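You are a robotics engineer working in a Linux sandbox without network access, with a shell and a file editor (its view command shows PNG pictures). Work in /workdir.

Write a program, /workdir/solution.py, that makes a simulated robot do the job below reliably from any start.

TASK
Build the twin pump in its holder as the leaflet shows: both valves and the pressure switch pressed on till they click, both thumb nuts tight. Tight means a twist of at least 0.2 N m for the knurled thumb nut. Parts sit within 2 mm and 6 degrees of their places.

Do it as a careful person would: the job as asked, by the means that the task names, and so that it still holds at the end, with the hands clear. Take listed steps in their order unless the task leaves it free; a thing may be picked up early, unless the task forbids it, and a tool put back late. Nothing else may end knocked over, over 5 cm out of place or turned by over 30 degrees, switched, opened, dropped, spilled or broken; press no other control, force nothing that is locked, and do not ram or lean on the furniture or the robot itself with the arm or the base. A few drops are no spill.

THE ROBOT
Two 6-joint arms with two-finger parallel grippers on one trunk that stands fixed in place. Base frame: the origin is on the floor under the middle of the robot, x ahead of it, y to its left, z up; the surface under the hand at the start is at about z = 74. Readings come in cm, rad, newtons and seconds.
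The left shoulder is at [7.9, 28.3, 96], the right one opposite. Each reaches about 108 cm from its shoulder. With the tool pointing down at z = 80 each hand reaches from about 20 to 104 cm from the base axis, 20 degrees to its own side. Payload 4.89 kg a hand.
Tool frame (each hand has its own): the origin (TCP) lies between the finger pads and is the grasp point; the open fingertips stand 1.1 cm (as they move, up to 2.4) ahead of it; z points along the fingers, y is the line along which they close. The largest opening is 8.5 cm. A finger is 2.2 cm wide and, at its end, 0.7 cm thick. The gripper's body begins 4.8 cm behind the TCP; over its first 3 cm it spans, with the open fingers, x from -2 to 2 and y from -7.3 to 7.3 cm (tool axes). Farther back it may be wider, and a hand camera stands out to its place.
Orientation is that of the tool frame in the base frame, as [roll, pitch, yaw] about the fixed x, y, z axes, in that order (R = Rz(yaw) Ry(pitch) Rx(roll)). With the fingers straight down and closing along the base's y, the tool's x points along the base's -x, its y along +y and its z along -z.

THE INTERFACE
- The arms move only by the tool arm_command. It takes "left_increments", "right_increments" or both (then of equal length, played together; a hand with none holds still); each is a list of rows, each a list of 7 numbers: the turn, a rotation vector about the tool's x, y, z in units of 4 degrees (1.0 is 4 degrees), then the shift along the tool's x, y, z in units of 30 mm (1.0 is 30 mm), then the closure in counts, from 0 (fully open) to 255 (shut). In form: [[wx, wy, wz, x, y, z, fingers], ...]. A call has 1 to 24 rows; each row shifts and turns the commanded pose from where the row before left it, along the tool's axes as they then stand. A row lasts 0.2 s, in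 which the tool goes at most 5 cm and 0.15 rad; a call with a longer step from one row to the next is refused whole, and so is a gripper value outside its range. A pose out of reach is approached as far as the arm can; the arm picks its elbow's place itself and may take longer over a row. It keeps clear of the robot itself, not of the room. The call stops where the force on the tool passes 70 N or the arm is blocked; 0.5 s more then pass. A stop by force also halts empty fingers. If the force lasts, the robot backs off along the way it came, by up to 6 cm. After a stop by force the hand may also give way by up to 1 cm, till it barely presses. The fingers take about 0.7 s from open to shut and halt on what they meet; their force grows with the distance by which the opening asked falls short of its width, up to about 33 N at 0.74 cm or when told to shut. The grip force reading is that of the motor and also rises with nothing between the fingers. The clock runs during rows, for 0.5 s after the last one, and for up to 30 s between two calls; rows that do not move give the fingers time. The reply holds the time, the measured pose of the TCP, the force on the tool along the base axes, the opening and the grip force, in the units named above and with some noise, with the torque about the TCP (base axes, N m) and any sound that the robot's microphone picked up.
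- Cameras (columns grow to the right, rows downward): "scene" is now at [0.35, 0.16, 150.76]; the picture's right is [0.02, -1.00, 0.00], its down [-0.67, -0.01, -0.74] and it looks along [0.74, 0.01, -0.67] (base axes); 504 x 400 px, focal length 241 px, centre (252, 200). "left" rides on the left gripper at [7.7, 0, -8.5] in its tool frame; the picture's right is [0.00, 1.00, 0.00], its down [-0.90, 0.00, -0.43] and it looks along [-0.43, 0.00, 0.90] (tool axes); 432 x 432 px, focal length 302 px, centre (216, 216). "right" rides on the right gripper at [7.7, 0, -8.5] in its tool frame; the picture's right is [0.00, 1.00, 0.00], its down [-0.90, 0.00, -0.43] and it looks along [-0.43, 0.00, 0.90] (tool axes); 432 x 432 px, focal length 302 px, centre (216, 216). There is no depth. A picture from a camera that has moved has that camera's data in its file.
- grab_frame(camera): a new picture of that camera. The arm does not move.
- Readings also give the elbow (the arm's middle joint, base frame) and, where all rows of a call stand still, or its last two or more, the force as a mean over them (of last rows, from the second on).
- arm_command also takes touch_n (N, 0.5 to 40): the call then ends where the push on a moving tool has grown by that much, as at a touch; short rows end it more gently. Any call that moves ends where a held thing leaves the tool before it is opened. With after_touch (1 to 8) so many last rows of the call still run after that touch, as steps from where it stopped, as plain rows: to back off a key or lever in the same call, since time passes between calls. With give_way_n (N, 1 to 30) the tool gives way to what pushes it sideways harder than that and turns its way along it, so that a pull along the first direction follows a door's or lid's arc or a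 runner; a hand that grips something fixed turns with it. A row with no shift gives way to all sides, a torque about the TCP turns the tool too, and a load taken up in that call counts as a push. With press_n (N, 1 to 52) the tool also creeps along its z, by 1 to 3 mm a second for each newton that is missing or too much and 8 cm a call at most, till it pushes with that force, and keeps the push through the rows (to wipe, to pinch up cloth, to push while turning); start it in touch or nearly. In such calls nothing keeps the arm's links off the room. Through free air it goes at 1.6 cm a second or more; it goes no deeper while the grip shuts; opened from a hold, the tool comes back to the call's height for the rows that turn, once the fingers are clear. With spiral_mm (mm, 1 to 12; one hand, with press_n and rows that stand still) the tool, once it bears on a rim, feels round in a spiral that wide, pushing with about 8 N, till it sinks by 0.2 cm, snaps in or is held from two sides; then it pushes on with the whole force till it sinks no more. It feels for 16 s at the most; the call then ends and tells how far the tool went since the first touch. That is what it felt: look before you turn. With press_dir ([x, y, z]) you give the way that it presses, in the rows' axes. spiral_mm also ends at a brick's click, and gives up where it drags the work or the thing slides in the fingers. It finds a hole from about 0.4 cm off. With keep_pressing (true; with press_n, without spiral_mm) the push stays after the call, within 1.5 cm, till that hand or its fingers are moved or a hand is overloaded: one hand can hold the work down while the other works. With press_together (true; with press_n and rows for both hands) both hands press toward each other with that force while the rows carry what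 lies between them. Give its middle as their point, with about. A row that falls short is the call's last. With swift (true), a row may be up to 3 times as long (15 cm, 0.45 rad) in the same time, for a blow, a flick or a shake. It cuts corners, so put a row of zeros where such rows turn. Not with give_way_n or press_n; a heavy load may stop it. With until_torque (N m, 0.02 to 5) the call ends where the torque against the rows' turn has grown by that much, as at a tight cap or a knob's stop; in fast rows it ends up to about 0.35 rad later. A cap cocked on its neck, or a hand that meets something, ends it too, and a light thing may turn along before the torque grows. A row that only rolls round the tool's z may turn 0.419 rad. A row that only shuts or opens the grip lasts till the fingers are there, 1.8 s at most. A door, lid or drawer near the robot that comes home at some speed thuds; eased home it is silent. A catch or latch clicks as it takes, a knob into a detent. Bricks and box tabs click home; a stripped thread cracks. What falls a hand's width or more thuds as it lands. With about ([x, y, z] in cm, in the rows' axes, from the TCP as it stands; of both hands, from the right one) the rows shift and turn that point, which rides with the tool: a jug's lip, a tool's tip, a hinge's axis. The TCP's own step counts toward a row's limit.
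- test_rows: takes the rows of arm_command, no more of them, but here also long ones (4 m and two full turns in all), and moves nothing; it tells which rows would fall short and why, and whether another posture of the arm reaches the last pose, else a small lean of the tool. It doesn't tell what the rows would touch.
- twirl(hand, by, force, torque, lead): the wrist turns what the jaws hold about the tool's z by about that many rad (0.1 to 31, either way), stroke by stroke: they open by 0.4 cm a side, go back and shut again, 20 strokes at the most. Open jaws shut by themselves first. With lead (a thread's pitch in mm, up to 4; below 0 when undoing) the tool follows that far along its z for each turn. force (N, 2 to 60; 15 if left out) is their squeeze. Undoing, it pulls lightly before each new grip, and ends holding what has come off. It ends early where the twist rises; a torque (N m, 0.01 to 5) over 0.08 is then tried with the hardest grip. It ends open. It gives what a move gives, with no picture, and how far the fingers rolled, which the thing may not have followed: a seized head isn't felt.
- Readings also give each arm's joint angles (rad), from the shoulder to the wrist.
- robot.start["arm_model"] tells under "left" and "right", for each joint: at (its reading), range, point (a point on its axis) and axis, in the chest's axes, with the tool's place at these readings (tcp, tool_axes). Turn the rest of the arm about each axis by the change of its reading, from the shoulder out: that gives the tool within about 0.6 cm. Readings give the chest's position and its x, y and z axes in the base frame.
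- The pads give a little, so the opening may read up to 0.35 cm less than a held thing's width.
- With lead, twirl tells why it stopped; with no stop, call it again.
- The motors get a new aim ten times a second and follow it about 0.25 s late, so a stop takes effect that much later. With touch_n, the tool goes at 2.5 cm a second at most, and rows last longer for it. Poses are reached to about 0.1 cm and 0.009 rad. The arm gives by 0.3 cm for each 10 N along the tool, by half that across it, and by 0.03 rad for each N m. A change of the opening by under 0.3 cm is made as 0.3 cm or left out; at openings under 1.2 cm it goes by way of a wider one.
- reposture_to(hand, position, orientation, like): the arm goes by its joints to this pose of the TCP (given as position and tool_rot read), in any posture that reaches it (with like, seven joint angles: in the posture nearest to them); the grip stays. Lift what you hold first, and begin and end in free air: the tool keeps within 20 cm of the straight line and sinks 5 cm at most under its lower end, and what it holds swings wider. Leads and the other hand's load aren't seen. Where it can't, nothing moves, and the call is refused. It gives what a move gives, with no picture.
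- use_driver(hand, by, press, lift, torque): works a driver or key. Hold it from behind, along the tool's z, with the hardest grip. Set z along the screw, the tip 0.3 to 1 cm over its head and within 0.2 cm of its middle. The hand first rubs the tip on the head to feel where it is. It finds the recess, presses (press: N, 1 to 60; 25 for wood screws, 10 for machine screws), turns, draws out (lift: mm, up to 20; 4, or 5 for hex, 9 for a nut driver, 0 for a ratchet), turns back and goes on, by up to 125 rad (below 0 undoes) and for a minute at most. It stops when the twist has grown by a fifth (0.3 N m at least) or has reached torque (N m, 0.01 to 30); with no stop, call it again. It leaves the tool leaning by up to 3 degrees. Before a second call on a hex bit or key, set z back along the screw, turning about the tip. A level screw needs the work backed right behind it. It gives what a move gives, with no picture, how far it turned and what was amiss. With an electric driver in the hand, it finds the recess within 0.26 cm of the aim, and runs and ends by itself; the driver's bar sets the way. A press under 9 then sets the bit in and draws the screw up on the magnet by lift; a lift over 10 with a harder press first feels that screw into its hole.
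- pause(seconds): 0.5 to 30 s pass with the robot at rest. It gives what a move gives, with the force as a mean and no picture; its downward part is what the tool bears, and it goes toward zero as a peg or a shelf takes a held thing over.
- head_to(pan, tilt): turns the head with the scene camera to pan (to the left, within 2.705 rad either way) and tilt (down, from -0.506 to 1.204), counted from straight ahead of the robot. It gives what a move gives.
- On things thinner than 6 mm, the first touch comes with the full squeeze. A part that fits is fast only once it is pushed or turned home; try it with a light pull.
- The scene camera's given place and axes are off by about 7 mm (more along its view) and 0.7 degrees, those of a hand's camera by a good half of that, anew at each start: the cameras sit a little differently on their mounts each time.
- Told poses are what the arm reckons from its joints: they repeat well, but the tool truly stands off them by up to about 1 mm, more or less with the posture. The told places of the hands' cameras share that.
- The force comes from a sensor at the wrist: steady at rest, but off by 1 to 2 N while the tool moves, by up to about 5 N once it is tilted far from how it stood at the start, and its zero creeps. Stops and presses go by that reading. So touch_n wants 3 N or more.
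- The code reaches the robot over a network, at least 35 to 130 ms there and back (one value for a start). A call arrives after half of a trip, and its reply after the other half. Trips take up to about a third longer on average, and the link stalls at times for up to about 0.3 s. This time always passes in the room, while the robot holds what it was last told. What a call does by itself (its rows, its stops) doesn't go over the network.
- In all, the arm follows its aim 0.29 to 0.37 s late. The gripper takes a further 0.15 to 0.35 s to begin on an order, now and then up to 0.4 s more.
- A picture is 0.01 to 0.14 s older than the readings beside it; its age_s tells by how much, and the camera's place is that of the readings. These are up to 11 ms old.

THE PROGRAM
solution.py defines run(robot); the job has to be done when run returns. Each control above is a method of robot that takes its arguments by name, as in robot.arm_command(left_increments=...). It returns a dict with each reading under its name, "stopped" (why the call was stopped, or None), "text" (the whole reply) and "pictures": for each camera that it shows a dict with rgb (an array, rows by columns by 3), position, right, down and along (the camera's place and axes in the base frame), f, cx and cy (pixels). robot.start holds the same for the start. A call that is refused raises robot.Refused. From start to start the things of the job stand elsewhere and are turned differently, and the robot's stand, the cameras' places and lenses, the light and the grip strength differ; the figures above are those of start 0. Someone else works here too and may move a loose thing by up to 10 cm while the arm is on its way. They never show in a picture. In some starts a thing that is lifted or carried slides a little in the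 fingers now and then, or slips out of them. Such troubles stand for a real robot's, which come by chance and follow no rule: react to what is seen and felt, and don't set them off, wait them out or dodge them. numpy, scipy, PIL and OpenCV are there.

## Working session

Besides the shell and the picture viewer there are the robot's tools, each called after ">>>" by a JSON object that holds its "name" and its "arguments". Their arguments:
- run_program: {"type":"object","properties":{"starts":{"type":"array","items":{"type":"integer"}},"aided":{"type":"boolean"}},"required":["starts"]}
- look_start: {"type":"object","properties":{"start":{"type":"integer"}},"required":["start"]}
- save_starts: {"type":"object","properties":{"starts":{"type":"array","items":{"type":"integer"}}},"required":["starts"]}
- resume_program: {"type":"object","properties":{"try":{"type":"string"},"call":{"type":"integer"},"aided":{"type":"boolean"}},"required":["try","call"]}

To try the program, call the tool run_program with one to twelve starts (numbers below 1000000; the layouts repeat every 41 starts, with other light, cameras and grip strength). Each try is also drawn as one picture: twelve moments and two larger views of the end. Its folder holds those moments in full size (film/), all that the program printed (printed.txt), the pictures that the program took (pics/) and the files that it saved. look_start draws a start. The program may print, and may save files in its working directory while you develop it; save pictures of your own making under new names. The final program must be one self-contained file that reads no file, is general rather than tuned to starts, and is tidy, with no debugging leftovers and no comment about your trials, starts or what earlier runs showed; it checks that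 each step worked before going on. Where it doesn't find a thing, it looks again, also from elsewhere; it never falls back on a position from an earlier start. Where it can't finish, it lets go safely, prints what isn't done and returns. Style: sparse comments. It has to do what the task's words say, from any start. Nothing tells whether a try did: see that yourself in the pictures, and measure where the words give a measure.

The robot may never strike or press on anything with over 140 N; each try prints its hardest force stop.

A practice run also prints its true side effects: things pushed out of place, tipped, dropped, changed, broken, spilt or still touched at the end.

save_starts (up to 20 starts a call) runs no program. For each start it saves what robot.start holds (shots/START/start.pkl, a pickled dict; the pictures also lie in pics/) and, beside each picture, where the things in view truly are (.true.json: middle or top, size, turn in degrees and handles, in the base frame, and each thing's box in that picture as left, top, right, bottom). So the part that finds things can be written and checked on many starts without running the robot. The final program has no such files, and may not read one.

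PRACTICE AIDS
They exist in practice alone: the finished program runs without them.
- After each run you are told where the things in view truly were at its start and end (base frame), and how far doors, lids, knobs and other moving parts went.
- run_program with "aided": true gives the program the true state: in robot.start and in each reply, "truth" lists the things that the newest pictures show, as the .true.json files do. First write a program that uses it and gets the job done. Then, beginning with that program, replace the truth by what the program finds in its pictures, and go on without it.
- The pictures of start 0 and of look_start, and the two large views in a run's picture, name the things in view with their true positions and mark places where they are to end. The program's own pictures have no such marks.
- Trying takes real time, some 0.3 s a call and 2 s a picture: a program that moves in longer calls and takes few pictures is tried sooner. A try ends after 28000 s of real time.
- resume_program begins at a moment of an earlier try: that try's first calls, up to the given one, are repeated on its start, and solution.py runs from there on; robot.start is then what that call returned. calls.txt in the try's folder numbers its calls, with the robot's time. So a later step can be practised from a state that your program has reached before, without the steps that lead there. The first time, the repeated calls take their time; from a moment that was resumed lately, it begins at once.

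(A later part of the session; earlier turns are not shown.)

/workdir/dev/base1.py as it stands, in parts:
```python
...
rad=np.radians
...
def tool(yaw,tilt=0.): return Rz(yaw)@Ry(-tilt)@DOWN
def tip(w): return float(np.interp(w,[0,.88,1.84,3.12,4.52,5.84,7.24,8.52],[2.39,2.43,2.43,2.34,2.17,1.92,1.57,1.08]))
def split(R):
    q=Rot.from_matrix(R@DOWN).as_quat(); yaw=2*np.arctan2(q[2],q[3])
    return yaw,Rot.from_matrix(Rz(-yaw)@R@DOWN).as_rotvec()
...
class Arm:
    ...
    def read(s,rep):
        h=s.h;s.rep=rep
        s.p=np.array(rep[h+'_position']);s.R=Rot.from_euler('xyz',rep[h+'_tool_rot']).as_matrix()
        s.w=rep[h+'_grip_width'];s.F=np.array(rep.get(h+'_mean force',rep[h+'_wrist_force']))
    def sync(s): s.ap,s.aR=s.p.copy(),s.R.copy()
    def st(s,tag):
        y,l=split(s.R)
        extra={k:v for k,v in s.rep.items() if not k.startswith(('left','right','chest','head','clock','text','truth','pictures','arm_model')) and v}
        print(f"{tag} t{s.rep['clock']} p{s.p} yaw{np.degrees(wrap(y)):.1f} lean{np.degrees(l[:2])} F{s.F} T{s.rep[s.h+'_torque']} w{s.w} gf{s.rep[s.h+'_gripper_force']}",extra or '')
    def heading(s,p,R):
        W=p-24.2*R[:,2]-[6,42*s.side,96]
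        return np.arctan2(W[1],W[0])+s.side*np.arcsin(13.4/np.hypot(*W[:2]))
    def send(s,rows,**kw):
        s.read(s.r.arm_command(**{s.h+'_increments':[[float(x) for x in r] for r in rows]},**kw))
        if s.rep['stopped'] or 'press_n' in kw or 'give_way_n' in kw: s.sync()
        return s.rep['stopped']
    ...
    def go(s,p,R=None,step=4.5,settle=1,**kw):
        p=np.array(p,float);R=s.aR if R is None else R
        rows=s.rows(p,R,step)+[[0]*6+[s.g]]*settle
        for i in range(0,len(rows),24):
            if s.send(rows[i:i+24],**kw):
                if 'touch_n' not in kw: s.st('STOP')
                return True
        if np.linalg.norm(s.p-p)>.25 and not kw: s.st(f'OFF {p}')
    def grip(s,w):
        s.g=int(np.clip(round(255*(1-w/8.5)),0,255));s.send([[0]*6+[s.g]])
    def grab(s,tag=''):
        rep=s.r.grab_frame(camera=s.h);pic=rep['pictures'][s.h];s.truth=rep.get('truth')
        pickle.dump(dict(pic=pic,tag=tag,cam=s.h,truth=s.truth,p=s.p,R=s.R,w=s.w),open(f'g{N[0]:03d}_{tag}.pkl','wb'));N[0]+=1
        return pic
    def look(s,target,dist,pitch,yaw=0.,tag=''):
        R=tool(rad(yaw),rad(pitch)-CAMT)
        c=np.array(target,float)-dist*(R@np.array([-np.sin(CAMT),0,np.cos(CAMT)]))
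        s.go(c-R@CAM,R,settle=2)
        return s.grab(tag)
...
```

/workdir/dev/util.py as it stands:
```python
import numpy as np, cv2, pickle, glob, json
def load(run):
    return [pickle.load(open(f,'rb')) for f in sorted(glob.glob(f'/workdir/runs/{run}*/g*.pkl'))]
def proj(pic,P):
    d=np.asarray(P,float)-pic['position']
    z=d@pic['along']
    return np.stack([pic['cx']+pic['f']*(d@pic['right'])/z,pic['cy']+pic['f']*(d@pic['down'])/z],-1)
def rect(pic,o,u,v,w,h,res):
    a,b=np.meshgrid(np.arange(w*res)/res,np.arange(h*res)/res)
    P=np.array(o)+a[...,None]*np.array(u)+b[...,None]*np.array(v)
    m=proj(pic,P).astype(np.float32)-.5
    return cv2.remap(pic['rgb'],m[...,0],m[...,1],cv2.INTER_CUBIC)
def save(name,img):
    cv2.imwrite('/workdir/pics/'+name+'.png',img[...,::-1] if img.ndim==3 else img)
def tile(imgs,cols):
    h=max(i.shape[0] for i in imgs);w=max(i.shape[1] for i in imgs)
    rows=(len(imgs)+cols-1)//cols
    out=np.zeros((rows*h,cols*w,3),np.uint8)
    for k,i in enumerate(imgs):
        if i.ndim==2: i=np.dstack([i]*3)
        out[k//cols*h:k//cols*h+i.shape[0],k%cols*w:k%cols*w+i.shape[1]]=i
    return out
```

```bash
cd /workdir/dev; sed -i "s/extra={k:v for k,v in s.rep.items() if not k.startswith(('left'/extra={k:str(v)[:150].replace('the force on the tool changed by as much as was asked; the commanded pose now lies on the row\\\\'s line, as far along as the','TOUCH') for k,v in s.rep.items() if not k.startswith(('stopped in','left'/" base1.py; python3 -c "
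from util import *
L=load('010')
o=[]
for i,d in enumerate(L):
    if d['tag']=='bearingheld': print(i,d['p'],[(t['centre'],t['tilt'],t['yaw']) for t in d['truth'] if 'bear' in t['name']])
print([(i,d['tag']) for i,d in enumerate(L)])
save('t',tile([L[i]['pic']['rgb'][::-1,::-1] for i in (1,2,4,7,9,10,16,17,21,22,27,30)],4))
"
```

```text
16 [74.25 10.15 79.54] [([74.3, 10.2, 77.4], 0, 100.0), ([68.8, 28.0, 74.4], 0, -109.0)]
21 [68.79 27.99 79.49] [([69.5, 2.8, 82.5], 0, 100.0), ([68.8, 28.0, 77.4], 0, -113.0)]
[(0, 'obs'), (1, 'motorheld'), (2, 'over'), (3, 'low'), (4, 'obs'), (5, 'done'), (6, 'hubheld'), (7, 'over'), (8, 'low'), (9, 'obs'), (10, 'done'), (11, 'hubheld'), (12, 'over'), (13, 'low'), (14, 'obs'), (15, 'done'), (16, 'bearingheld'), (17, 'over'), (18, 'low'), (19, 'obs'), (20, 'done'), (21, 'bearingheld'), (22, 'over'), (23, 'low'), (24, 'obs'), (25, 'done'), (26, 'wobbleheld'), (27, 'over'), (28, 'low'), (29, 'obs'), (30, 'done'), (31, 'wobbleheld'), (32, 'over'), (33, 'low'), (34, 'obs'), (35, 'done')]
```

View /workdir/pics/t.png

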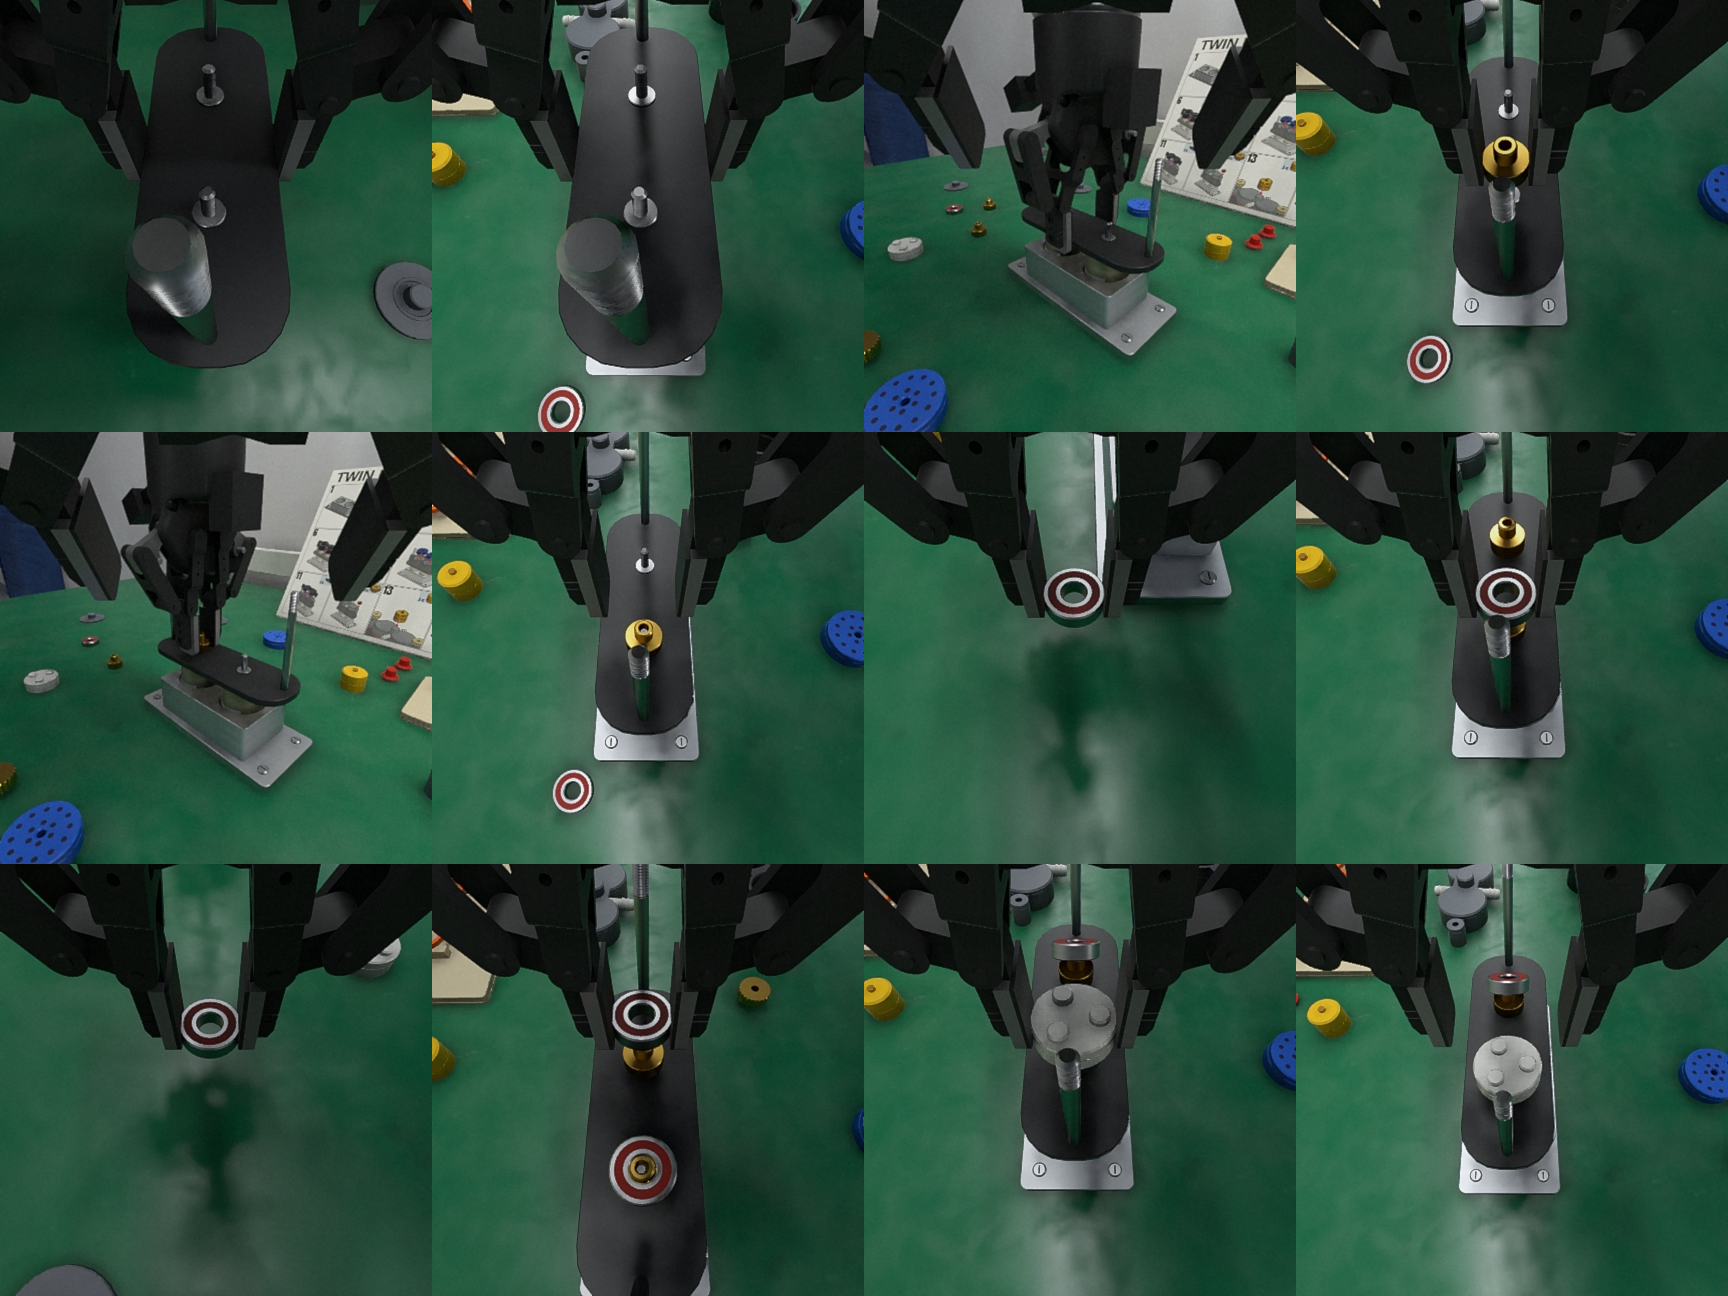

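```bash
cd /workdir
cat > dev/proto.py <<'E'
LOG=open('log.txt','w')
import builtins
def print(*a): builtins.print(*a,file=LOG,flush=True)
def near(a,name,p):
    c=[t for t in a.truth if name in t['name']]
    if not c: return None
    t=min(c,key=lambda t:np.linalg.norm(np.array(t['centre'][:2])-p[:2]))
    return t if np.linalg.norm(np.array(t['centre'][:2])-p[:2])<11 else None
def rel(a,name,tag):
    a.grab(name.split()[-1]+'_'+tag);t=near(a,name,a.p)
    print('  ',tag,t and (t['centre'],t['foot_top_z'],t['yaw'],t['tilt'],a.R.T@(t['centre']-a.p)),'w',a.w,'gf',a.rep[a.h+'_gripper_force'])
    return t
def pick(a,name,xy,foot,h,w,yaw,tilt=0,extra=1.6,sq=1):
    R=tool(rad(yaw),rad(tilt));z=R[:,2]
    p=np.array([*xy,foot+h+1.1*np.sin(rad(tilt))])-tip(w)*z
    a.g=int(max(0,255*(1-(w+extra)/8.5)))
    print('==',name)
    a.go([*a.ap[:2],max(a.ap[2],94)],settle=0)
    a.go([*(p-3*z)[:2],90],R,settle=0);a.go(p-3*z,R);a.grab(name.split()[-1]+'_pre');t=near(a,name,p)
    if t and .5<np.linalg.norm(np.array(t['centre'][:2])-xy) and name in('wobble',): p[:2]+=np.array(t['centre'][:2])-xy;a.go(p-3*z,R)
    a.go(p,R,step=1)
    a.grip(w-sq)
    a.go(p-3*z,step=1);rel(a,name,'lifted')
def put(a,name,xy,foot,h,w,yaw,up,press=0,obs=None,let=True):
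    R=tool(rad(yaw));p=np.array([*xy,foot+h+tip(w)])
    zc=max(90+h+tip(w),p[2]+up) if 'motor' not in name else p[2]+up+2
    a.go([*a.ap[:2],zc],settle=0);a.go([*p[:2],zc],R);a.go(p+[0,0,up],R,settle=2);t=rel(a,name,'over')
    if t and t['centre'][2]>79:
        e=np.array(xy)-t['centre'][:2];e[abs(e)<.06]=0;p[:2]+=e;a.go(p+[0,0,up],R)
    for i in range(3):
        z0=a.p[2];a.go(p-[0,0,.6],R,step=.4,touch_n=4+2*i);a.st(f'   lowered dz={a.p[2]-p[2]:.2f}')
        if z0-a.p[2]<.12: break
    rel(a,name,'low')
    if press:
        a.send([[0]*6+[a.g]]*6,press_n=press);a.st(f'   pressed dz={a.p[2]-p[2]:.2f}')
    if obs: obs.grab('obs')
    if not let: return
    a.grip(w+.8);a.go(a.ap+[0,0,4],step=1.5);rel(a,name,'done')
    a.go([*a.ap[:2],95],settle=0)
def down(a,xy,w):
    p=a.ap+3*a.aR[:,2];p[:2]=xy-tip(w)*a.aR[:2,2]
    a.go(p+[0,0,4]);a.go(p-[0,0,.3],step=.4,touch_n=3);a.st('   set down');a.grip(w+1.4);a.go(a.ap-4*a.aR[:,2],step=1.5)
HX,HY=69.5,-.03
E
cat dev/base1.py dev/proto.py > solution.py; cat >> solution.py <<'E'
def run(robot):
    L,R=Arm(robot,'left'),Arm(robot,'right')
    pick(L,'motor',[93.17,33.88],74,5.3,5.2,6.5)
    put(L,'motor',[HX,HY],74.8,5.3,5.2,-90.2,4.2)
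    for xy,s in (([73.5,25.4],1),([68,18.5],-1)):
        pick(L,'drive hub',xy,74,.2,2,-45)
        put(L,'drive hub',[HX,HY+2.8*s],81.2,.2,2,-90,2)
    for xy,s in (([74.3,10.2],1),([68.8,28],-1)):
        pick(L,'bearing',xy,74,.15,2.6,-90)
        put(L,'bearing',[HX,HY+2.8*s],82.1,.15,2.6,-90,1.4)
    for xy,s in (([59.3,20.2],1),([52.3,23.3],-1)):
        pick(L,'wobble',xy,74,.3,3.6,-20)
        put(L,'wobble',[HX,HY+2.8*s],82.2,.3,3.6,-90,1.4)
    L.look([69.5,0,85],27,65,-45,'obs')
    pick(R,'housing',[58.82,-25.37],74,1.8,4.2,114.3,extra=2.4)
    put(R,'housing',[HX,HY],81.2,1.8,4.2,90.1,8,obs=L)
    R.look([69.5,0,85],27,65,45,'obs')
    for xy,s in (([74.2,39.3],1),([90.4,21.5],-1)):
        pick(L,'diaphragm',xy,74,.55,1.4,-20)
        put(L,'diaphragm',[HX,HY+2.8*s],84,.55,1.4,-90,1.4)
    for xy,s in (([90.1,7.4],1),([52.9,-.9],-1)):
        pick(L,'valve plate',xy,74,.6,4.6,0 if s>0 else -90)
        put(L,'valve plate',[HX,HY+2.8*s],84.4,.6,4.6,-90,1.4,obs=R)
    L.look([69.5,0,85],27,65,-45,'obs')
    pick(R,'umbrella',[91.08,-9.13],74,.8,1.2,0)
    put(R,'umbrella',[HX,HY+2.8],85.35,.8,1.2,90,1.2,press=30,obs=L)
    pick(R,'umbrella',[95.5,-9.4],74,.6,1.2,20,tilt=12)
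    down(R,np.array([81,-12]),1.2)
    pick(R,'umbrella',[81,-12],74,.8,1.2,0)
    put(R,'umbrella',[HX,HY-2.8],85.35,.8,1.2,90,1.2,press=30,obs=L)
E
```

```text
(no output)
```

>>> {"name": "run_program", "arguments": {"starts": [0], "aided": true}}

```text
start 0: the program ran to its end; ended at 396 s after 303 calls; force stops 0; side effects: none; picture: runs/011_start0/film.png
truly, at the start (base frame, cm): twin motor unit middle [93.2, 33.9, 80.9], turned -173.0 degrees; brass drive hub middle [73.5, 25.4, 74.8], turned -81.0 degrees; hub bearing middle [74.3, 10.2, 74.4], turned 100.0 degrees; wobble plate middle [59.3, 20.2, 74.8], turned 126.0 degrees; twin pump diaphragm middle [74.2, 39.3, 74.6], turned -157.0 degrees; valve plate middle [90.1, 7.4, 74.7], turned -162.0 degrees; brass drive hub middle [68.0, 18.5, 74.8], turned -138.0 degrees; hub bearing middle [68.8, 28.0, 74.4], turned -109.0 degrees; wobble plate middle [52.3, 23.3, 74.8], turned -160.0 degrees; twin pump diaphragm middle [90.4, 21.5, 74.6], turned -5.0 degrees; valve plate middle [52.9, -0.9, 74.7], turned -179.0 degrees; drive housing middle [58.8, -25.3, 75.8], turned -66.0 degrees; head gasket middle [90.4, -21.9, 75.9], turned -90.0 degrees; twin pump head middle [74.6, -24.3, 75.6], turned -95.0 degrees; umbrella valve middle [95.5, -9.4, 74.8], turned -90.0 degrees; knurled thumb nut middle [51.9, 6.3, 74.7], turned -133.0 degrees
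truly, at the end (base frame, cm): twin motor unit middle [69.5, 0.0, 81.7], turned 90.0 degrees; twin pump diaphragm middle [71.6, 16.9, 74.6], turned 165.0 degrees; valve plate middle [69.5, 2.8, 84.5], turned 108.0 degrees; valve plate middle [69.6, -2.8, 84.9], turned 180.0 degrees; drive housing middle [69.6, 0.0, 82.9], turned -90.0 degrees; head gasket middle [90.4, -21.9, 75.9], turned -90.0 degrees; twin pump head middle [74.6, -24.3, 75.6], turned -95.0 degrees; umbrella valve middle [69.6, -2.8, 86.0], turned -8.0 degrees; knurled thumb nut middle [51.9, 6.3, 74.7], turned -133.0 degrees; umbrella valve middle [69.6, 2.8, 85.7], turned -57.0 degrees; knurled thumb nut middle [60.6, -12.9, 74.7], turned 52.0 degrees; pressure switch middle [85.9, -6.5, 75.3], turned 54.0 degrees; seal board middle [88.4, -21.9, 74.9], turned -90.0 degrees; leaflet middle [110.3, -6.0, 87.3], turned -91.0 degrees
```

```bash
cd /workdir; cat runs/011*/log.txt | sed "s/{'stopped': .stopped in row\( [0-9]*\) ([a-z]* hand): the force on the tool changed[^\"]*\"/{TOUCH\1/; s/lean\[[^]]*\]//; s/ T\[[^]]*\]//; s/array//" | cut -c1-420; tail -1 runs/011*/calls.txt
```

```text
== motor
   lifted ([93.2, 34.0, 83.9], [77.0, 90.9], -173.0, 0, ([-0.04,  0.07,  0.43])) w 5.2 gf 28.9
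   over ([69.6, 0.0, 85.9], [79.0, 92.9], 90.0, 0, ([0.04, 0.06, 0.44])) w 5.2 gf 29.8
   lowered dz=0.01 t21.6 p[69.44 -0.04 82.15] yaw-89.9  F[ 0.5 -0.3 -2.2] w5.2 gf29.9 {TOUCH 13}
   lowered dz=0.01 t22.9 p[69.43 -0.05 82.15] yaw-89.9  F[-0.3  0.6 -1.4] w5.2 gf30.0 {TOUCH 3}
   low ([69.5, 0.0, 81.8], [74.8, 88.7], 90.0, 0, ([0.05, 0.07, 0.35])) w 5.2 gf 30.0
   done ([69.4, 0.0, 81.7], [74.8, 88.7], 90.0, 0, ([ 0.04, -0.03,  4.42])) w 6.04 gf 0.1
== drive hub
   lifted ([73.5, 25.4, 77.9], [77.0, 78.7], -80.0, 1, ([-0.02,  0.05,  1.69])) w 1.96 gf 27.2
   over ([69.5, 2.7, 84.1], [83.2, 84.9], -125.0, 1, ([-0.05,  0.03,  1.67])) w 1.96 gf 27.3
   lowered dz=1.16 t46.1 p[69.52  2.82 84.98] yaw-89.8  F[-0.5  0.1 -0.2] w1.96 gf27.4 {TOUCH 5}
   lowered dz=-0.01 t48.0 p[69.52  2.81 83.81] yaw-90.2  F[-0.2  0.2  1.5] w1.96 gf26.6 {TOUCH 6}
   lowered dz=-0.01 t49.3 p[69.52  2.82 83.81] yaw-89.7  F[-0.3  0.1  1.2] w1.96 gf27.0 {TOUCH 3}
   low ([69.5, 2.8, 82.1], [81.2, 83.0], -124.0, 0, ([-0.01, -0.02,  1.71])) w 1.96 gf 27.0
   done ([69.5, 2.8, 82.1], [81.2, 82.9], -124.0, 0, ([-0.01, -0.  ,  5.72])) w 2.88 gf 0.1
== drive hub
   lifted ([68.0, 18.5, 77.8], [77.0, 78.7], -138.0, 1, ([ 0.01, -0.01,  1.8 ])) w 2.0 gf 31.0
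   over ([69.5, -2.8, 84.0], [83.2, 84.9], 177.0, 1, ([0.04, 0.04, 1.78])) w 2.0 gf 32.0
   lowered dz=0.02 t73.2 p[69.44 -2.85 83.84] yaw-90.1  F[-0.1 -0.2  1.5] w2.0 gf31.2 {TOUCH 8}
   lowered dz=0.02 t74.5 p[69.45 -2.85 83.84] yaw-90.1  F[ 0.2 -0.3  1.4] w2.0 gf31.2 {TOUCH 3}
   low ([69.5, -2.8, 82.1], [81.2, 83.0], 177.0, 0, ([0.04, 0.05, 1.74])) w 2.0 gf 31.2
   done ([69.5, -2.8, 82.1], [81.2, 82.9], 177.0, 0, ([0.02, 0.07, 5.72])) w 2.8 gf 0.1
== bearing
   lifted ([74.3, 10.2, 77.4], [77.0, 77.8], 100.0, 0, ([-0.03,  0.05,  2.09])) w 2.56 gf 28.2
   over ([69.5, 2.8, 83.9], [83.5, 84.3], 100.0, 0, ([-0.  , -0.02,  2.11])) w 2.56 gf 27.8
   lowered dz=0.02 t96.9 p[69.51  2.8  84.65] yaw-90.0  F[-0.4 -0.4  1.5] w2.56 gf28.3 {TOUCH 6}
   lowered dz=0.02 t98.2 p[69.51  2.8  84.65] yaw-90.0  F[ 0.  -0.1  1.3] w2.56 gf28.8 {TOUCH 3}
   low ([69.5, 2.8, 82.5], [82.1, 83.0], 100.0, 0, ([-0.  , -0.01,  2.15])) w 2.56 gf 28.8
   done ([69.5, 2.8, 82.5], [82.1, 82.9], 100.0, 0, ([-0.02, -0.01,  6.15])) w 3.44 gf 0.1
== bearing
   lifted ([68.8, 28.0, 77.4], [77.0, 77.8], -112.0, 0, ([0.02, 0.02, 2.1 ])) w 2.4 gf 32.5
   over ([69.5, -2.8, 83.9], [83.5, 84.3], -112.0, 0, ([0.02, 0.01, 2.06])) w 2.4 gf 32.5
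   lowered dz=-0.01 t122.8 p[69.52 -2.83 84.62] yaw-90.0  F[0.  0.2 1.7] w2.4 gf32.6 {TOUCH 6}
   lowered dz=-0.01 t124.0 p[69.52 -2.83 84.62] yaw-90.0  F[-0.2  0.   1.9] w2.4 gf32.3 {TOUCH 3}
   low ([69.5, -2.8, 82.6], [82.1, 83.0], -112.0, 0, ([ 0.03, -0.02,  2.02])) w 2.4 gf 32.3
   done ([69.5, -2.8, 82.5], [82.1, 82.9], -112.0, 0, ([-0.  ,  0.03,  6.14])) w 3.44 gf 0.0
== wobble
   lifted ([59.3, 20.2, 77.7], [77.0, 78.5], 126.0, 0, ([0.02, 0.01, 1.81])) w 3.52 gf 27.6
   over ([69.5, 2.7, 84.4], [83.6, 85.1], 56.0, 0, ([-0.05,  0.03,  1.74])) w 3.52 gf 27.7
   lowered dz=-0.02 t148.4 p[69.47  2.83 84.76] yaw-89.8  F[0.  0.  0.9] w3.52 gf27.7 {TOUCH 6}
   lowered dz=-0.02 t149.7 p[69.47  2.83 84.76] yaw-89.8  F[0.1 0.  1. ] w3.52 gf27.8 {TOUCH 3}
   low ([69.5, 2.8, 83.0], [82.2, 83.8], 56.0, 0, ([-0.03,  0.02,  1.76])) w 3.52 gf 27.8
   done ([69.5, 2.8, 83.0], [82.2, 83.7], 56.0, 0, ([-0.05,  0.01,  5.79])) w 4.48 gf 0.1
== wobble
   lifted ([52.3, 23.3, 77.8], [77.0, 78.5], -161.0, 0, ([-0.  ,  0.01,  1.74])) w 3.56 gf 29.4
   over ([69.5, -2.8, 84.3], [83.6, 85.1], 130.0, 0, ([0.01, 0.02, 1.81])) w 3.56 gf 30.0
   lowered dz=-0.03 t174.4 p[69.47 -2.83 84.75] yaw-89.8  F[-0.3 -0.3  2.1] w3.56 gf29.4 {TOUCH 6}
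   lowered dz=-0.03 t175.7 p[69.48 -2.83 84.75] yaw-89.8  F[-0.1 -0.1  1.9] w3.56 gf29.6 {TOUCH 3}
   low ([69.5, -2.8, 83.0], [82.2, 83.8], 130.0, 0, ([0.02, 0.02, 1.75])) w 3.56 gf 29.6
   done ([69.5, -2.8, 83.0], [82.2, 83.7], 130.0, 0, ([-0.  ,  0.01,  5.77])) w 4.48 gf 0.0
== housing
   lifted ([58.8, -25.3, 78.8], [77.0, 80.6], -66.0, 0, ([0.01, 0.03, 2.21])) w 4.08 gf 26.9
   over ([69.5, 0.0, 91.0], [89.1, 92.8], -90.0, 0, ([ 0.04, -0.  ,  2.17])) w 4.08 gf 27.0
   lowered dz=-0.09 t207.6 p[69.52  0.05 85.12] yaw90.2  F[-0.2 -0.3 -0.2] w4.08 gf27.0 {TOUCH 23}
   lowered dz=-0.11 t209.0 p[69.53  0.06 85.1 ] yaw90.3  F[-0.4 -0.2  1.1] w4.08 gf26.5 {TOUCH 3}
   low ([69.6, 0.0, 82.9], [81.1, 84.7], -90.0, 0, ([ 0.06, -0.07,  2.2 ])) w 4.08 gf 26.5
   done ([69.6, 0.0, 82.9], [81.1, 84.7], -90.0, 0, ([ 0.06, -0.09,  6.18])) w 5.04 gf 0.1
== diaphragm
   lifted ([74.2, 39.3, 77.6], [77.0, 78.2], -157.0, 0, ([0.04, 0.07, 2.3 ])) w 1.36 gf 27.7
STOP t231.6 p[70.01  6.68 92.93] yaw-82.6  F[-0.2  0.6  0.5] w0.36 gf0.1 {'stopped': 'stopped in row 9 (left hand): the held thing left the tool; the commanded pose is now the measured one', 'heard': 'thud'}
   over None w 0.36 gf 0.0
   lowered dz=-0.64 t235.4 p[69.5   2.79 86.34] yaw-89.9  F[-0.1 -0.1  0.7] w0.36 gf0.0 
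   lowered dz=-0.64 t236.6 p[69.5   2.79 86.34] yaw-89.9  F[-0.07 -0.1   0.66] w0.36 gf0.1 
   low None w 0.36 gf 0.1
   done None w 2.16 gf 0.0
== diaphragm
   lifted ([90.4, 21.5, 77.6], [77.0, 78.2], -4.0, 0, ([-0.03, -0.  ,  2.3 ])) w 1.32 gf 29.6
   over ([69.6, -2.9, 86.0], [85.4, 86.6], -74.0, 0, ([-0.05,  0.07,  2.34])) w 1.32 gf 29.6
   lowered dz=-0.27 t261.4 p[69.45 -2.78 86.71] yaw-89.9  F[-0.4  0.3  0.9] w1.32 gf29.1 {TOUCH 6}
   lowered dz=-0.27 t262.6 p[69.45 -2.78 86.71] yaw-89.9  F[-1.5  1.1  6.5] w1.32 gf29.4 
   low ([69.5, -2.8, 84.4], [83.8, 85.0], -74.0, 0, ([-0.02,  0.05,  2.31])) w 1.32 gf 29.4
   done ([69.5, -2.8, 84.4], [83.8, 85.0], -74.0, 0, ([-0.04,  0.09,  5.96])) w 2.2 gf 0.0
== valve plate
   lifted ([90.1, 7.4, 77.7], [77.0, 78.4], -162.0, 0, ([0.01, 0.01, 1.98])) w 4.52 gf 27.6
OFF [90.1   7.4  92.75] t280.9 p[89.83  7.45 90.54] yaw0.1  F[-0.2  0.1  0. ] w4.52 gf27.4 
OFF [69.5   2.77 92.75] t284.4 p[69.27  2.81 90.36] yaw-89.9  F[ 0.   0.2 -0.3] w4.52 gf27.1 
OFF [69.5   2.77 88.55] t285.8 p[69.37  2.82 86.88] yaw-89.9  F[-0.84  1.15 12.14] w4.52 gf27.8 
   over ([69.4, 2.9, 84.9], [84.2, 85.6], 108.0, 0, ([0.09, 0.02, 1.98])) w 4.52 gf 27.8
OFF [69.6   2.64 88.55] t287.2 p[69.38  2.82 86.88] yaw-89.9  F[-3.3  4.3 15.8] w4.52 gf28.0 
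   lowered dz=-0.26 t288.3 p[69.4   2.77 86.89] yaw-89.9  F[-0.2  1.4  3.4] w4.52 gf27.2 {TOUCH 3}
   low ([69.4, 2.8, 84.9], [84.2, 85.6], 108.0, 0, ([ 0.03, -0.  ,  1.99])) w 4.52 gf 27.2
   done ([69.4, 2.8, 84.5], [83.8, 85.2], 108.0, 0, ([ 0.03, -0.02,  6.37])) w 5.44 gf 0.0
== valve plate
   lifted ([52.9, -0.9, 77.7], [77.0, 78.4], -179.0, 1, ([ 0.01, -0.02,  1.88])) w 4.56 gf 26.8
   over ([69.5, -2.8, 86.6], [85.9, 87.3], -179.0, 1, ([0.06, 0.06, 1.88])) w 4.56 gf 26.5
   lowered dz=-0.27 t310.9 p[69.48 -2.83 86.88] yaw-89.9  F[-0.1 -0.1  1.2] w4.56 gf26.9 {TOUCH 6}
   lowered dz=-0.28 t312.1 p[69.48 -2.83 86.87] yaw-89.9  F[-0.6  0.5  6.3] w4.56 gf26.8 
   low ([69.5, -2.8, 85.0], [84.3, 85.7], -179.0, 0, ([0.03, 0.02, 1.87])) w 4.56 gf 26.8
   done ([69.5, -2.8, 84.9], [84.2, 85.6], -179.0, 0, ([0.05, 0.03, 5.6 ])) w 5.48 gf 0.0
== umbrella
OFF [91.08 -9.13 90.  ] t324.4 p[90.68 -9.07 89.89] yaw0.4  F[-1.  -0.5  0.1] w2.84 gf0.0 
   lifted ([91.0, -9.1, 77.8], [77.0, 78.6], -151.0, 3, ([-0.12,  0.  ,  2.48])) w 1.16 gf 24.3
OFF [91.08 -9.13 93.23] t332.9 p[90.57 -9.14 91.18] yaw0.4  F[-1.5 -0.9  0.5] w1.16 gf25.2 
OFF [69.5   2.77 93.23] t336.3 p[68.92  2.59 90.88] yaw90.3  F[-0.8 -0.1  0.2] w1.16 gf24.9 
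OFF [69.5   2.77 89.78] t337.8 p[68.97  2.6  88.3 ] yaw90.3  F[-2.51 -2.2  14.68] w1.2 gf26.2 
   over ([69.0, 2.7, 85.9], [85.2, 86.7], -60.0, 0, ([-0.08,  0.02,  2.4 ])) w 1.2 gf 26.2
OFF [70.    2.84 89.78] t339.2 p[69.32  2.66 88.31] yaw90.3  F[-8.8 -2.3 17.2] w1.2 gf25.9 
   lowered dz=-0.28 t340.3 p[69.4   2.69 88.3 ] yaw90.4  F[-3.1 -0.9  3.3] w1.2 gf26.4 {TOUCH 2}
   low ([69.5, 2.8, 86.0], [85.2, 86.8], -60.0, 2, ([-0.09, -0.08,  2.3 ])) w 1.2 gf 26.4
   pressed dz=-0.35 t342.5 p[69.46  2.7  88.23] yaw90.5  F[-7.57 -2.27 22.83] w1.2 gf27.0 
OFF [69.46  2.7  92.23] t346.8 p[69.52  2.65 90.73] yaw90.5  F[-1.4 -0.8 -0.7] w1.96 gf0.1 
   done ([69.5, 2.8, 85.7], [84.9, 86.4], -57.0, 0, ([-0.13,  0.08,  5.03])) w 1.96 gf 0.1
OFF [69.46  2.7  95.  ] t347.9 p[69.5   2.64 93.49] yaw90.5  F[-1.2 -0.7 -0.2] w1.96 gf0.1 
== umbrella
OFF [69.46  2.7  95.  ] t349.4 p[69.51  2.64 93.5 ] yaw90.5  F[-1.18 -0.59 -0.43] w2.76 gf0.1 
OFF [94.44 -9.79 90.  ] t352.0 p[94.38 -9.85 88.49] yaw20.0  F[-1.3  0.1  0.5] w2.76 gf0.1 
OFF [94.44 -9.79 80.14] t353.6 p[94.43 -9.86 78.68] yaw20.0  F[-2.   0.3  0.7] w2.76 gf0.1 
OFF [95.03 -9.57 77.21] t355.6 p[94.92 -9.7  76.51] yaw20.0  F[-10.2  -3.8  14.3] w2.8 gf0.8 
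OFF [94.44 -9.79 80.14] t359.8 p[94.44 -9.91 78.65] yaw20.1  F[-1.   0.  -0.6] w1.68 gf29.6 
   lifted ([95.0, -9.6, 76.9], [75.8, 78.0], -93.0, 17, ([-0.26,  0.1 ,  1.84])) w 1.68 gf 29.6
OFF [ 80.53 -12.17  81.21] t361.8 p[ 80.5  -12.24  79.7 ] yaw20.1  F[-1.1 -0.1  0. ] w1.68 gf30.2 
   set down t364.5 p[ 80.53 -12.24  76.58] yaw20.1  F[-1.1 -0.3  1.2] w1.68 gf29.9 {TOUCH 11}
== umbrella
   lifted ([80.9, -12.0, 77.7], [76.6, 78.8], -95.0, 21, ([0.12, 0.03, 2.49])) w 1.16 gf 29.5
   over ([69.5, -3.0, 87.3], [86.2, 88.4], -5.0, 21, ([ 0.19, -0.02,  2.44])) w 1.2 gf 31.0
   lowered dz=0.09 t386.9 p[69.59 -2.62 88.67] yaw89.9  F[-1.3 -0.1  0.9] w1.2 gf31.5 {TOUCH 5}
   lowered dz=0.09 t388.2 p[69.55 -2.65 88.67] yaw89.9  F[-0.9 -0.7  1.5] w1.2 gf31.1 {TOUCH 3}
   low ([69.6, -2.9, 86.2], [85.2, 87.3], -6.0, 19, ([ 0.25, -0.04,  2.47])) w 1.2 gf 31.1
   pressed dz=-0.31 t390.4 p[69.62 -2.5  88.27] yaw89.9  F[-4.98 -0.36 20.21] w1.2 gf31.4 {'heard': 'snap'}
OFF [69.62 -2.5  92.27] t394.9 p[69.63 -2.62 91.02] yaw89.9  F[-1.5 -0.5 -0.1] w1.96 gf0.1 
   done ([69.6, -2.8, 86.0], [85.2, 86.7], -8.0, 0, ([0.19, 0.04, 5.02])) w 1.96 gf 0.1
OFF [69.62 -2.5  95.  ] t396.2 p[69.64 -2.6  93.79] yaw89.9  F[-1.2  0.   0.3] w1.96 gf0.1 
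303 396.2 s arm_command
```

```bash
cd /workdir
python3 - <<'E'
s=open('dev/base1.py').read()
s=s.replace("if np.linalg.norm(s.p-p)>.25 and not kw: s.st(f'OFF {p}')","if np.linalg.norm(s.p-p)>.25 and not kw: s.st(f'OFF {p}'); s.sync()")
s=s.replace("    def heading(","    def txt(s): print('   TXT',[l for l in s.rep['text'].split('\\n') if not l.startswith(('left_','right_','chest','head ','clock','left joints','right joints'))])\n    def heading(")
open('dev/base1.py','w').write(s)
s=open('dev/proto.py').read()
s=s.replace("a.st(f'   pressed dz={a.p[2]-p[2]:.2f}')","a.st(f'   pressed dz={a.p[2]-p[2]:.2f}');a.txt();a.send([[0]*6+[a.g]]);a.st('   zero')")
open('dev/proto.py','w').write(s)
E
cat dev/base1.py dev/proto.py > solution.py; cat >> solution.py <<'E'
def run(robot):
    L,R=Arm(robot,'left'),Arm(robot,'right')
    HX,HY=69.55,0
    pick(R,'gasket',[90.44,-21.96],75.7,-.3,4.2,90.5,extra=2.4)
    put(R,'gasket',[HX,HY],84.72,-.3,4.2,90.1,4.6,obs=L)
    pick(R,'pump head',[74.61,-24.35],74,2.35,1.9,84.8)
    put(R,'pump head',[HX,HY],85.12,2.35,1.9,90.1,4.2,obs=L)
    for xy,s in (([60.56,-12.97],-1),([51.9,6.3],1)):
        pick(R,'nut',xy,74,.45,2.6,45)
        put(R,'nut',[HX,HY+6.78*s],88.5,.45,2.6,90,1,let=False)
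        for i in range(4):
            R.read(robot.twirl(hand='right',by=31,lead=1.0,torque=.3));R.sync();R.st('   twirl');R.txt();rel(R,'nut','tw');L.grab('obs')
            if R.rep['stopped']: break
        R.g=100
        R.go(R.ap+[0,0,4])
    pick(R,'switch',[85.89,-6.53],74,.8,2.8,20)
    put(R,'switch',[HX,HY],87.3,.8,2.8,90,1.5,press=35,obs=L)
E
cat > dev/lg <<'E'
#!/bin/bash
cat /workdir/runs/$1*/log.txt | sed "s/{'stopped': .stopped in row\( [0-9]*\) ([a-z]* hand): the force on the tool changed[^\"]*\"/{TOUCH\1/; s/lean\[[^]]*\]//; s/array//" | cut -c1-${2:-500}
E
chmod +x dev/lg
```

```text
(no output)
```

>>> {"name": "resume_program", "arguments": {"try": "011_start0", "call": 303, "aided": true}}

```text
start 0: the program ran to its end; ended at 797 s after 113 calls; force stops 3, the hardest at 103 N; side effects: none; picture: runs/012_start0/film.png
truly, at the start (base frame, cm): twin motor unit middle [93.2, 33.9, 80.9], turned -173.0 degrees; brass drive hub middle [73.5, 25.4, 74.8], turned -81.0 degrees; hub bearing middle [74.3, 10.2, 74.4], turned 100.0 degrees; wobble plate middle [59.3, 20.2, 74.8], turned 126.0 degrees; twin pump diaphragm middle [74.2, 39.3, 74.6], turned -157.0 degrees; valve plate middle [90.1, 7.4, 74.7], turned -162.0 degrees; brass drive hub middle [68.0, 18.5, 74.8], turned -138.0 degrees; hub bearing middle [68.8, 28.0, 74.4], turned -109.0 degrees; wobble plate middle [52.3, 23.3, 74.8], turned -160.0 degrees; twin pump diaphragm middle [90.4, 21.5, 74.6], turned -5.0 degrees; valve plate middle [52.9, -0.9, 74.7], turned -179.0 degrees; drive housing middle [58.8, -25.3, 75.8], turned -66.0 degrees; head gasket middle [90.4, -21.9, 75.9], turned -90.0 degrees; twin pump head middle [74.6, -24.3, 75.6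], turned -95.0 degrees; umbrella valve middle [95.5, -9.4, 74.8], turned -90.0 degrees; knurled thumb nut middle [51.9, 6.3, 74.7], turned -133.0 degrees
truly, at the end (base frame, cm): twin motor unit middle [69.5, 0.0, 81.7], turned 89.0 degrees; twin pump diaphragm middle [71.6, 16.9, 74.6], turned 165.0 degrees; valve plate middle [69.5, 2.8, 84.5], turned 108.0 degrees; valve plate middle [69.6, -2.8, 84.9], turned 179.0 degrees; drive housing middle [69.5, 0.0, 82.9], turned -91.0 degrees; head gasket middle [90.4, -22.0, 75.9], turned -89.0 degrees; twin pump head middle [69.6, 0.0, 86.5], turned -91.0 degrees; knurled thumb nut middle [51.9, 6.3, 74.7], turned -133.0 degrees; knurled thumb nut middle [69.4, -6.8, 87.6], turned -68.0 degrees; pressure switch middle [69.6, -0.1, 88.6], turned 126.0 degrees; seal board middle [88.4, -21.9, 74.9], turned -90.0 degrees; leaflet middle [110.3, -6.0, 87.3], turned -91.0 degrees
```

```bash
cd /workdir; dev/lg 012 700
```

```text
== gasket
   lifted ([90.4, -22.0, 75.9], [75.7, 76.1], -89.0, 0, ([-0.05,  0.03,  4.83])) w 3.16 gf 0.1
   over None w 3.16 gf 0.0
   lowered dz=0.38 t415.9 p[69.56 -0.01 87.01] yaw90.0  F[-1.4 -0.4  2. ] T[0.06, -0.12, 0.01] w3.16 gf0.2 {TOUCH 13}
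   lowered dz=0.37 t417.2 p[69.56 -0.02 87.  ] yaw90.0  F[-1.1 -0.1  1.6] T[0.01, -0.11, 0.02] w3.16 gf0.0 {TOUCH 3}
   low None w 3.16 gf 0.0
   done None w 5.08 gf 0.0
== pump head
   lifted ([74.6, -24.3, 78.6], [77.0, 80.1], -95.0, 0, ([ 0.  , -0.04,  3.04])) w 1.92 gf 29.7
   over ([69.5, -0.1, 91.0], [89.4, 92.6], -90.0, 0, ([0.06, 0.02, 3.11])) w 1.92 gf 29.1
   lowered dz=-0.35 t441.6 p[69.54  0.04 89.55] yaw90.4  F[-1.2 -0.9  0.8] T[0.1, -0.14, 0.03] w1.92 gf29.9 {TOUCH 13}
   lowered dz=-0.38 t442.9 p[69.52  0.07 89.52] yaw90.1  F[-1.8 -0.6  4.3] T[-0.02, -0.18, 0.02] w1.92 gf28.9 
   low ([69.6, 0.0, 86.4], [84.7, 88.1], -90.0, 1, ([ 0.06, -0.07,  3.12])) w 1.92 gf 28.9
   done ([69.6, 0.0, 86.4], [84.7, 88.1], -90.0, 1, ([ 0.06, -0.07,  6.88])) w 2.72 gf 0.0
== nut
   lifted ([60.6, -12.9, 77.7], [77.0, 78.4], 53.0, 0, ([-0.07, -0.02,  2.12])) w 2.56 gf 28.0
   over ([69.6, -6.8, 90.2], [89.5, 90.9], 97.0, 0, ([ 0.01, -0.03,  2.08])) w 2.56 gf 27.0
   lowered dz=-0.63 t467.6 p[69.58 -6.82 90.7 ] yaw89.9  F[-0.5 -2.3 -0.3] T[0.09, -0.09, -0.01] w2.56 gf27.8 
   lowered dz=-0.63 t468.9 p[69.58 -6.81 90.7 ] yaw89.9  F[-0.6  -2.34 -0.07] T[0.07, -0.15, -0.02] w2.56 gf27.7 
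   low ([69.6, -6.8, 88.6], [87.9, 89.3], 98.0, 0, ([-0.01, -0.02,  2.1 ])) w 2.56 gf 27.7
   twirl t537.6 p[69.49 -6.75 90.41] yaw-129.5  F[-0.92 -0.87  0.3 ] T[0.15, -0.14, 0.03] w3.84 gf0.1 {'fingers rolled': '19.548', 'strokes': '7'}
   TXT ['fingers rolled: 19.548', 'strokes: 7']
   tw ([69.5, -6.8, 88.3], [87.6, 89.0], 60.0, 0, ([-0.02,  0.01,  2.11])) w 3.84 gf 0.1
   twirl t603.0 p[69.52 -6.77 90.2 ] yaw-128.9  F[-0.89 -0.61  0.3 ] T[0.11, -0.08, 0.0] w3.8 gf0.0 {'fingers rolled': '15.708', 'strokes': '6'}
   TXT ['fingers rolled: 15.708', 'strokes: 6']
   tw ([69.5, -6.8, 88.0], [87.3, 88.7], -106.0, 0, ([-0.02,  0.01,  2.2 ])) w 3.8 gf 0.0
   twirl t668.8 p[69.54 -6.78 90.06] yaw-128.1  F[-1.04 -0.98  0.34] T[0.1, -0.14, 0.02] w3.64 gf0.1 {'fingers rolled': '15.708', 'strokes': '6'}
   TXT ['fingers rolled: 15.708', 'strokes: 6']
   tw ([69.5, -6.8, 87.8], [87.1, 88.5], 74.0, 0, ([-0.03,  0.02,  2.26])) w 3.64 gf 0.1
   twirl t708.7 p[69.56 -6.8  89.97] yaw-91.2  F[ 0.8 -0.8  0.1] T[0.06, -0.29, -0.12] w2.4 gf32.7 {'stopped': 'it has come off its thread and is still held', 'fingers rolled': '8.779', 'strokes': '4'}
   TXT ['fingers rolled: 8.779', 'strokes: 4', 'stopped: it has come off its thread and is still held']
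   tw ([69.5, -6.8, 87.7], [86.9, 88.4], -68.0, 0, ([-0.02, -0.04,  2.27])) w 2.4 gf 32.7
== nut
STOP t716.2 p[56.85  2.44 91.72] yaw16.0  F[-0.1 -6.7 -0.8] T[0.29, -0.16, 0.01] w4.16 gf0.0 {'stopped': 'stopped in row 16 (left hand): the force on the tool passed its limit at 92 N (the readings are from after the stop) (hand on the other arm); the comm', 'stops so far': '1, the hardest at 92 N'}
STOP t717.5 p[56.22  3.48 88.4 ] yaw29.2  F[-1.2 -7.   1. ] T[0.29, -0.23, 0.01] w4.16 gf0.2 {'stopped': 'stopped in row 4 (left hand): the force on the tool passed its limit at 103 N (the readings are from after the stop) (hand on the other arm); the comm', 'stops so far': '2, the hardest at 103 N'}
STOP t720.0 p[55.63  4.36 85.43] yaw36.1  F[-1.  -3.2  0. ] T[0.22, -0.21, 0.0] w4.2 gf0.0 {'stopped': 'stopped in row 9 (left hand): the force on the tool passed its limit at 82 N (the readings are from after the stop) (hand on the other arm); the comma', 'stops so far': '3, the hardest at 103 N'}
OFF [51.9   6.3  79.83] t724.1 p[53.36  5.66 81.82] yaw35.3  F[ 22.5 -23.6  34.4] T[3.09, 2.65, -0.27] w1.84 gf7.8 {'stops so far': '3, the hardest at 103 N'}
   lifted ([51.9, 6.3, 74.7], [74.0, 75.4], -133.0, 0, ([ 1.3 , -0.27,  7.17])) w 1.84 gf 7.8
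OFF [53.36  5.66 92.83] t725.7 p[51.72  6.88 90.72] yaw36.0  F[  6.3 -12.6  -3.4] T[0.31, -0.07, -0.09] w1.36 gf0.1 {'stops so far': '3, the hardest at 103 N'}
OFF [69.55  6.78 92.83] t728.2 p[69.28  7.21 93.15] yaw90.3  F[-1.9 -0.6  0.3] T[0.08, -0.26, 0.0] w1.6 gf0.0 {'stops so far': '3, the hardest at 103 N'}
   over None w 1.6 gf 0.1
   lowered dz=-0.61 t731.6 p[69.58  6.8  90.72] yaw89.9  F[-0.8 -0.7  0.6] T[0.11, -0.12, 0.02] w1.6 gf0.3 {'stops so far': '3, the hardest at 103 N'}
   lowered dz=-0.60 t732.9 p[69.58  6.79 90.73] yaw89.9  F[-0.86 -0.75  0.78] T[0.11, -0.13, 0.01] w1.6 gf0.1 {'stops so far': '3, the hardest at 103 N'}
   low None w 1.6 gf 0.1
   twirl t763.2 p[69.59  6.78 90.72] yaw-55.2  F[-1.1  -0.02  0.72] T[0.05, -0.16, 0.01] w1.28 gf0.1 {'stopped': 'it turns too hard, or the strokes slip, at about 0.09 N m', 'stops so far': '3, the hardest at 103 N', 'fingers rolled': '4.904', 'strokes': '4'}
   TXT ['stops so far: 3, the hardest at 103 N', 'fingers rolled: 4.904', 'strokes: 4', 'stopped: it turns too hard, or the strokes slip, at about 0.09 N m']
   tw None w 1.28 gf 0.1
== switch
   lifted ([85.9, -6.5, 78.2], [77.0, 79.5], 54.0, 0, ([-0.05, -0.02,  1.87])) w 2.8 gf 29.7
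   over ([69.5, 0.0, 90.0], [88.8, 91.3], 124.0, 0, ([-0.02, -0.  ,  1.87])) w 2.8 gf 28.9
   lowered dz=0.40 t785.5 p[69.54 -0.01 90.86] yaw90.0  F[-1.  -0.8  0. ] T[0.09, -0.13, 0.01] w2.8 gf29.1 {TOUCH 5, 'stops so far': '3, the hardest at 103 N'}
   lowered dz=-0.05 t787.0 p[69.54 -0.04 90.41] yaw90.0  F[-1.2 -0.7  2.3] T[0.04, -0.16, 0.02] w2.8 gf29.0 {TOUCH 4, 'stops so far': '3, the hardest at 103 N'}
   lowered dz=-0.07 t788.5 p[69.54 -0.04 90.39] yaw90.0  F[-1.6 -0.4  2.4] T[0.01, -0.22, 0.02] w2.8 gf29.1 {TOUCH 3, 'stops so far': '3, the hardest at 103 N'}
   low ([69.6, 0.0, 88.6], [87.3, 89.8], 124.0, 1, ([-0.04, -0.06,  1.79])) w 2.8 gf 29.1
   pressed dz=-1.00 t790.6 p[69.56  0.03 89.46] yaw90.1  F[-3.94 -2.56 19.53] T[0.16, -0.01, 0.05] w2.76 gf29.2 {'stops so far': '3, the hardest at 103 N'}
   TXT ['stops so far: 3, the hardest at 103 N']
   zero t791.6 p[69.57  0.03 89.46] yaw90.0  F[-4.95 -2.21 25.31] T[0.17, 0.02, 0.02] w2.76 gf29.6 {'stops so far': '3, the hardest at 103 N'}
OFF [69.56  0.03 93.46] t795.6 p[69.55  0.01 92.07] yaw90.0  F[-0.8 -0.1 -0.8] T[0.02, -0.1, 0.01] w3.68 gf0.0 {'stops so far': '3, the hardest at 103 N'}
   done ([69.6, -0.1, 88.6], [87.2, 89.9], 126.0, 2, ([ 0.12, -0.04,  3.47])) w 3.68 gf 0.0
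```

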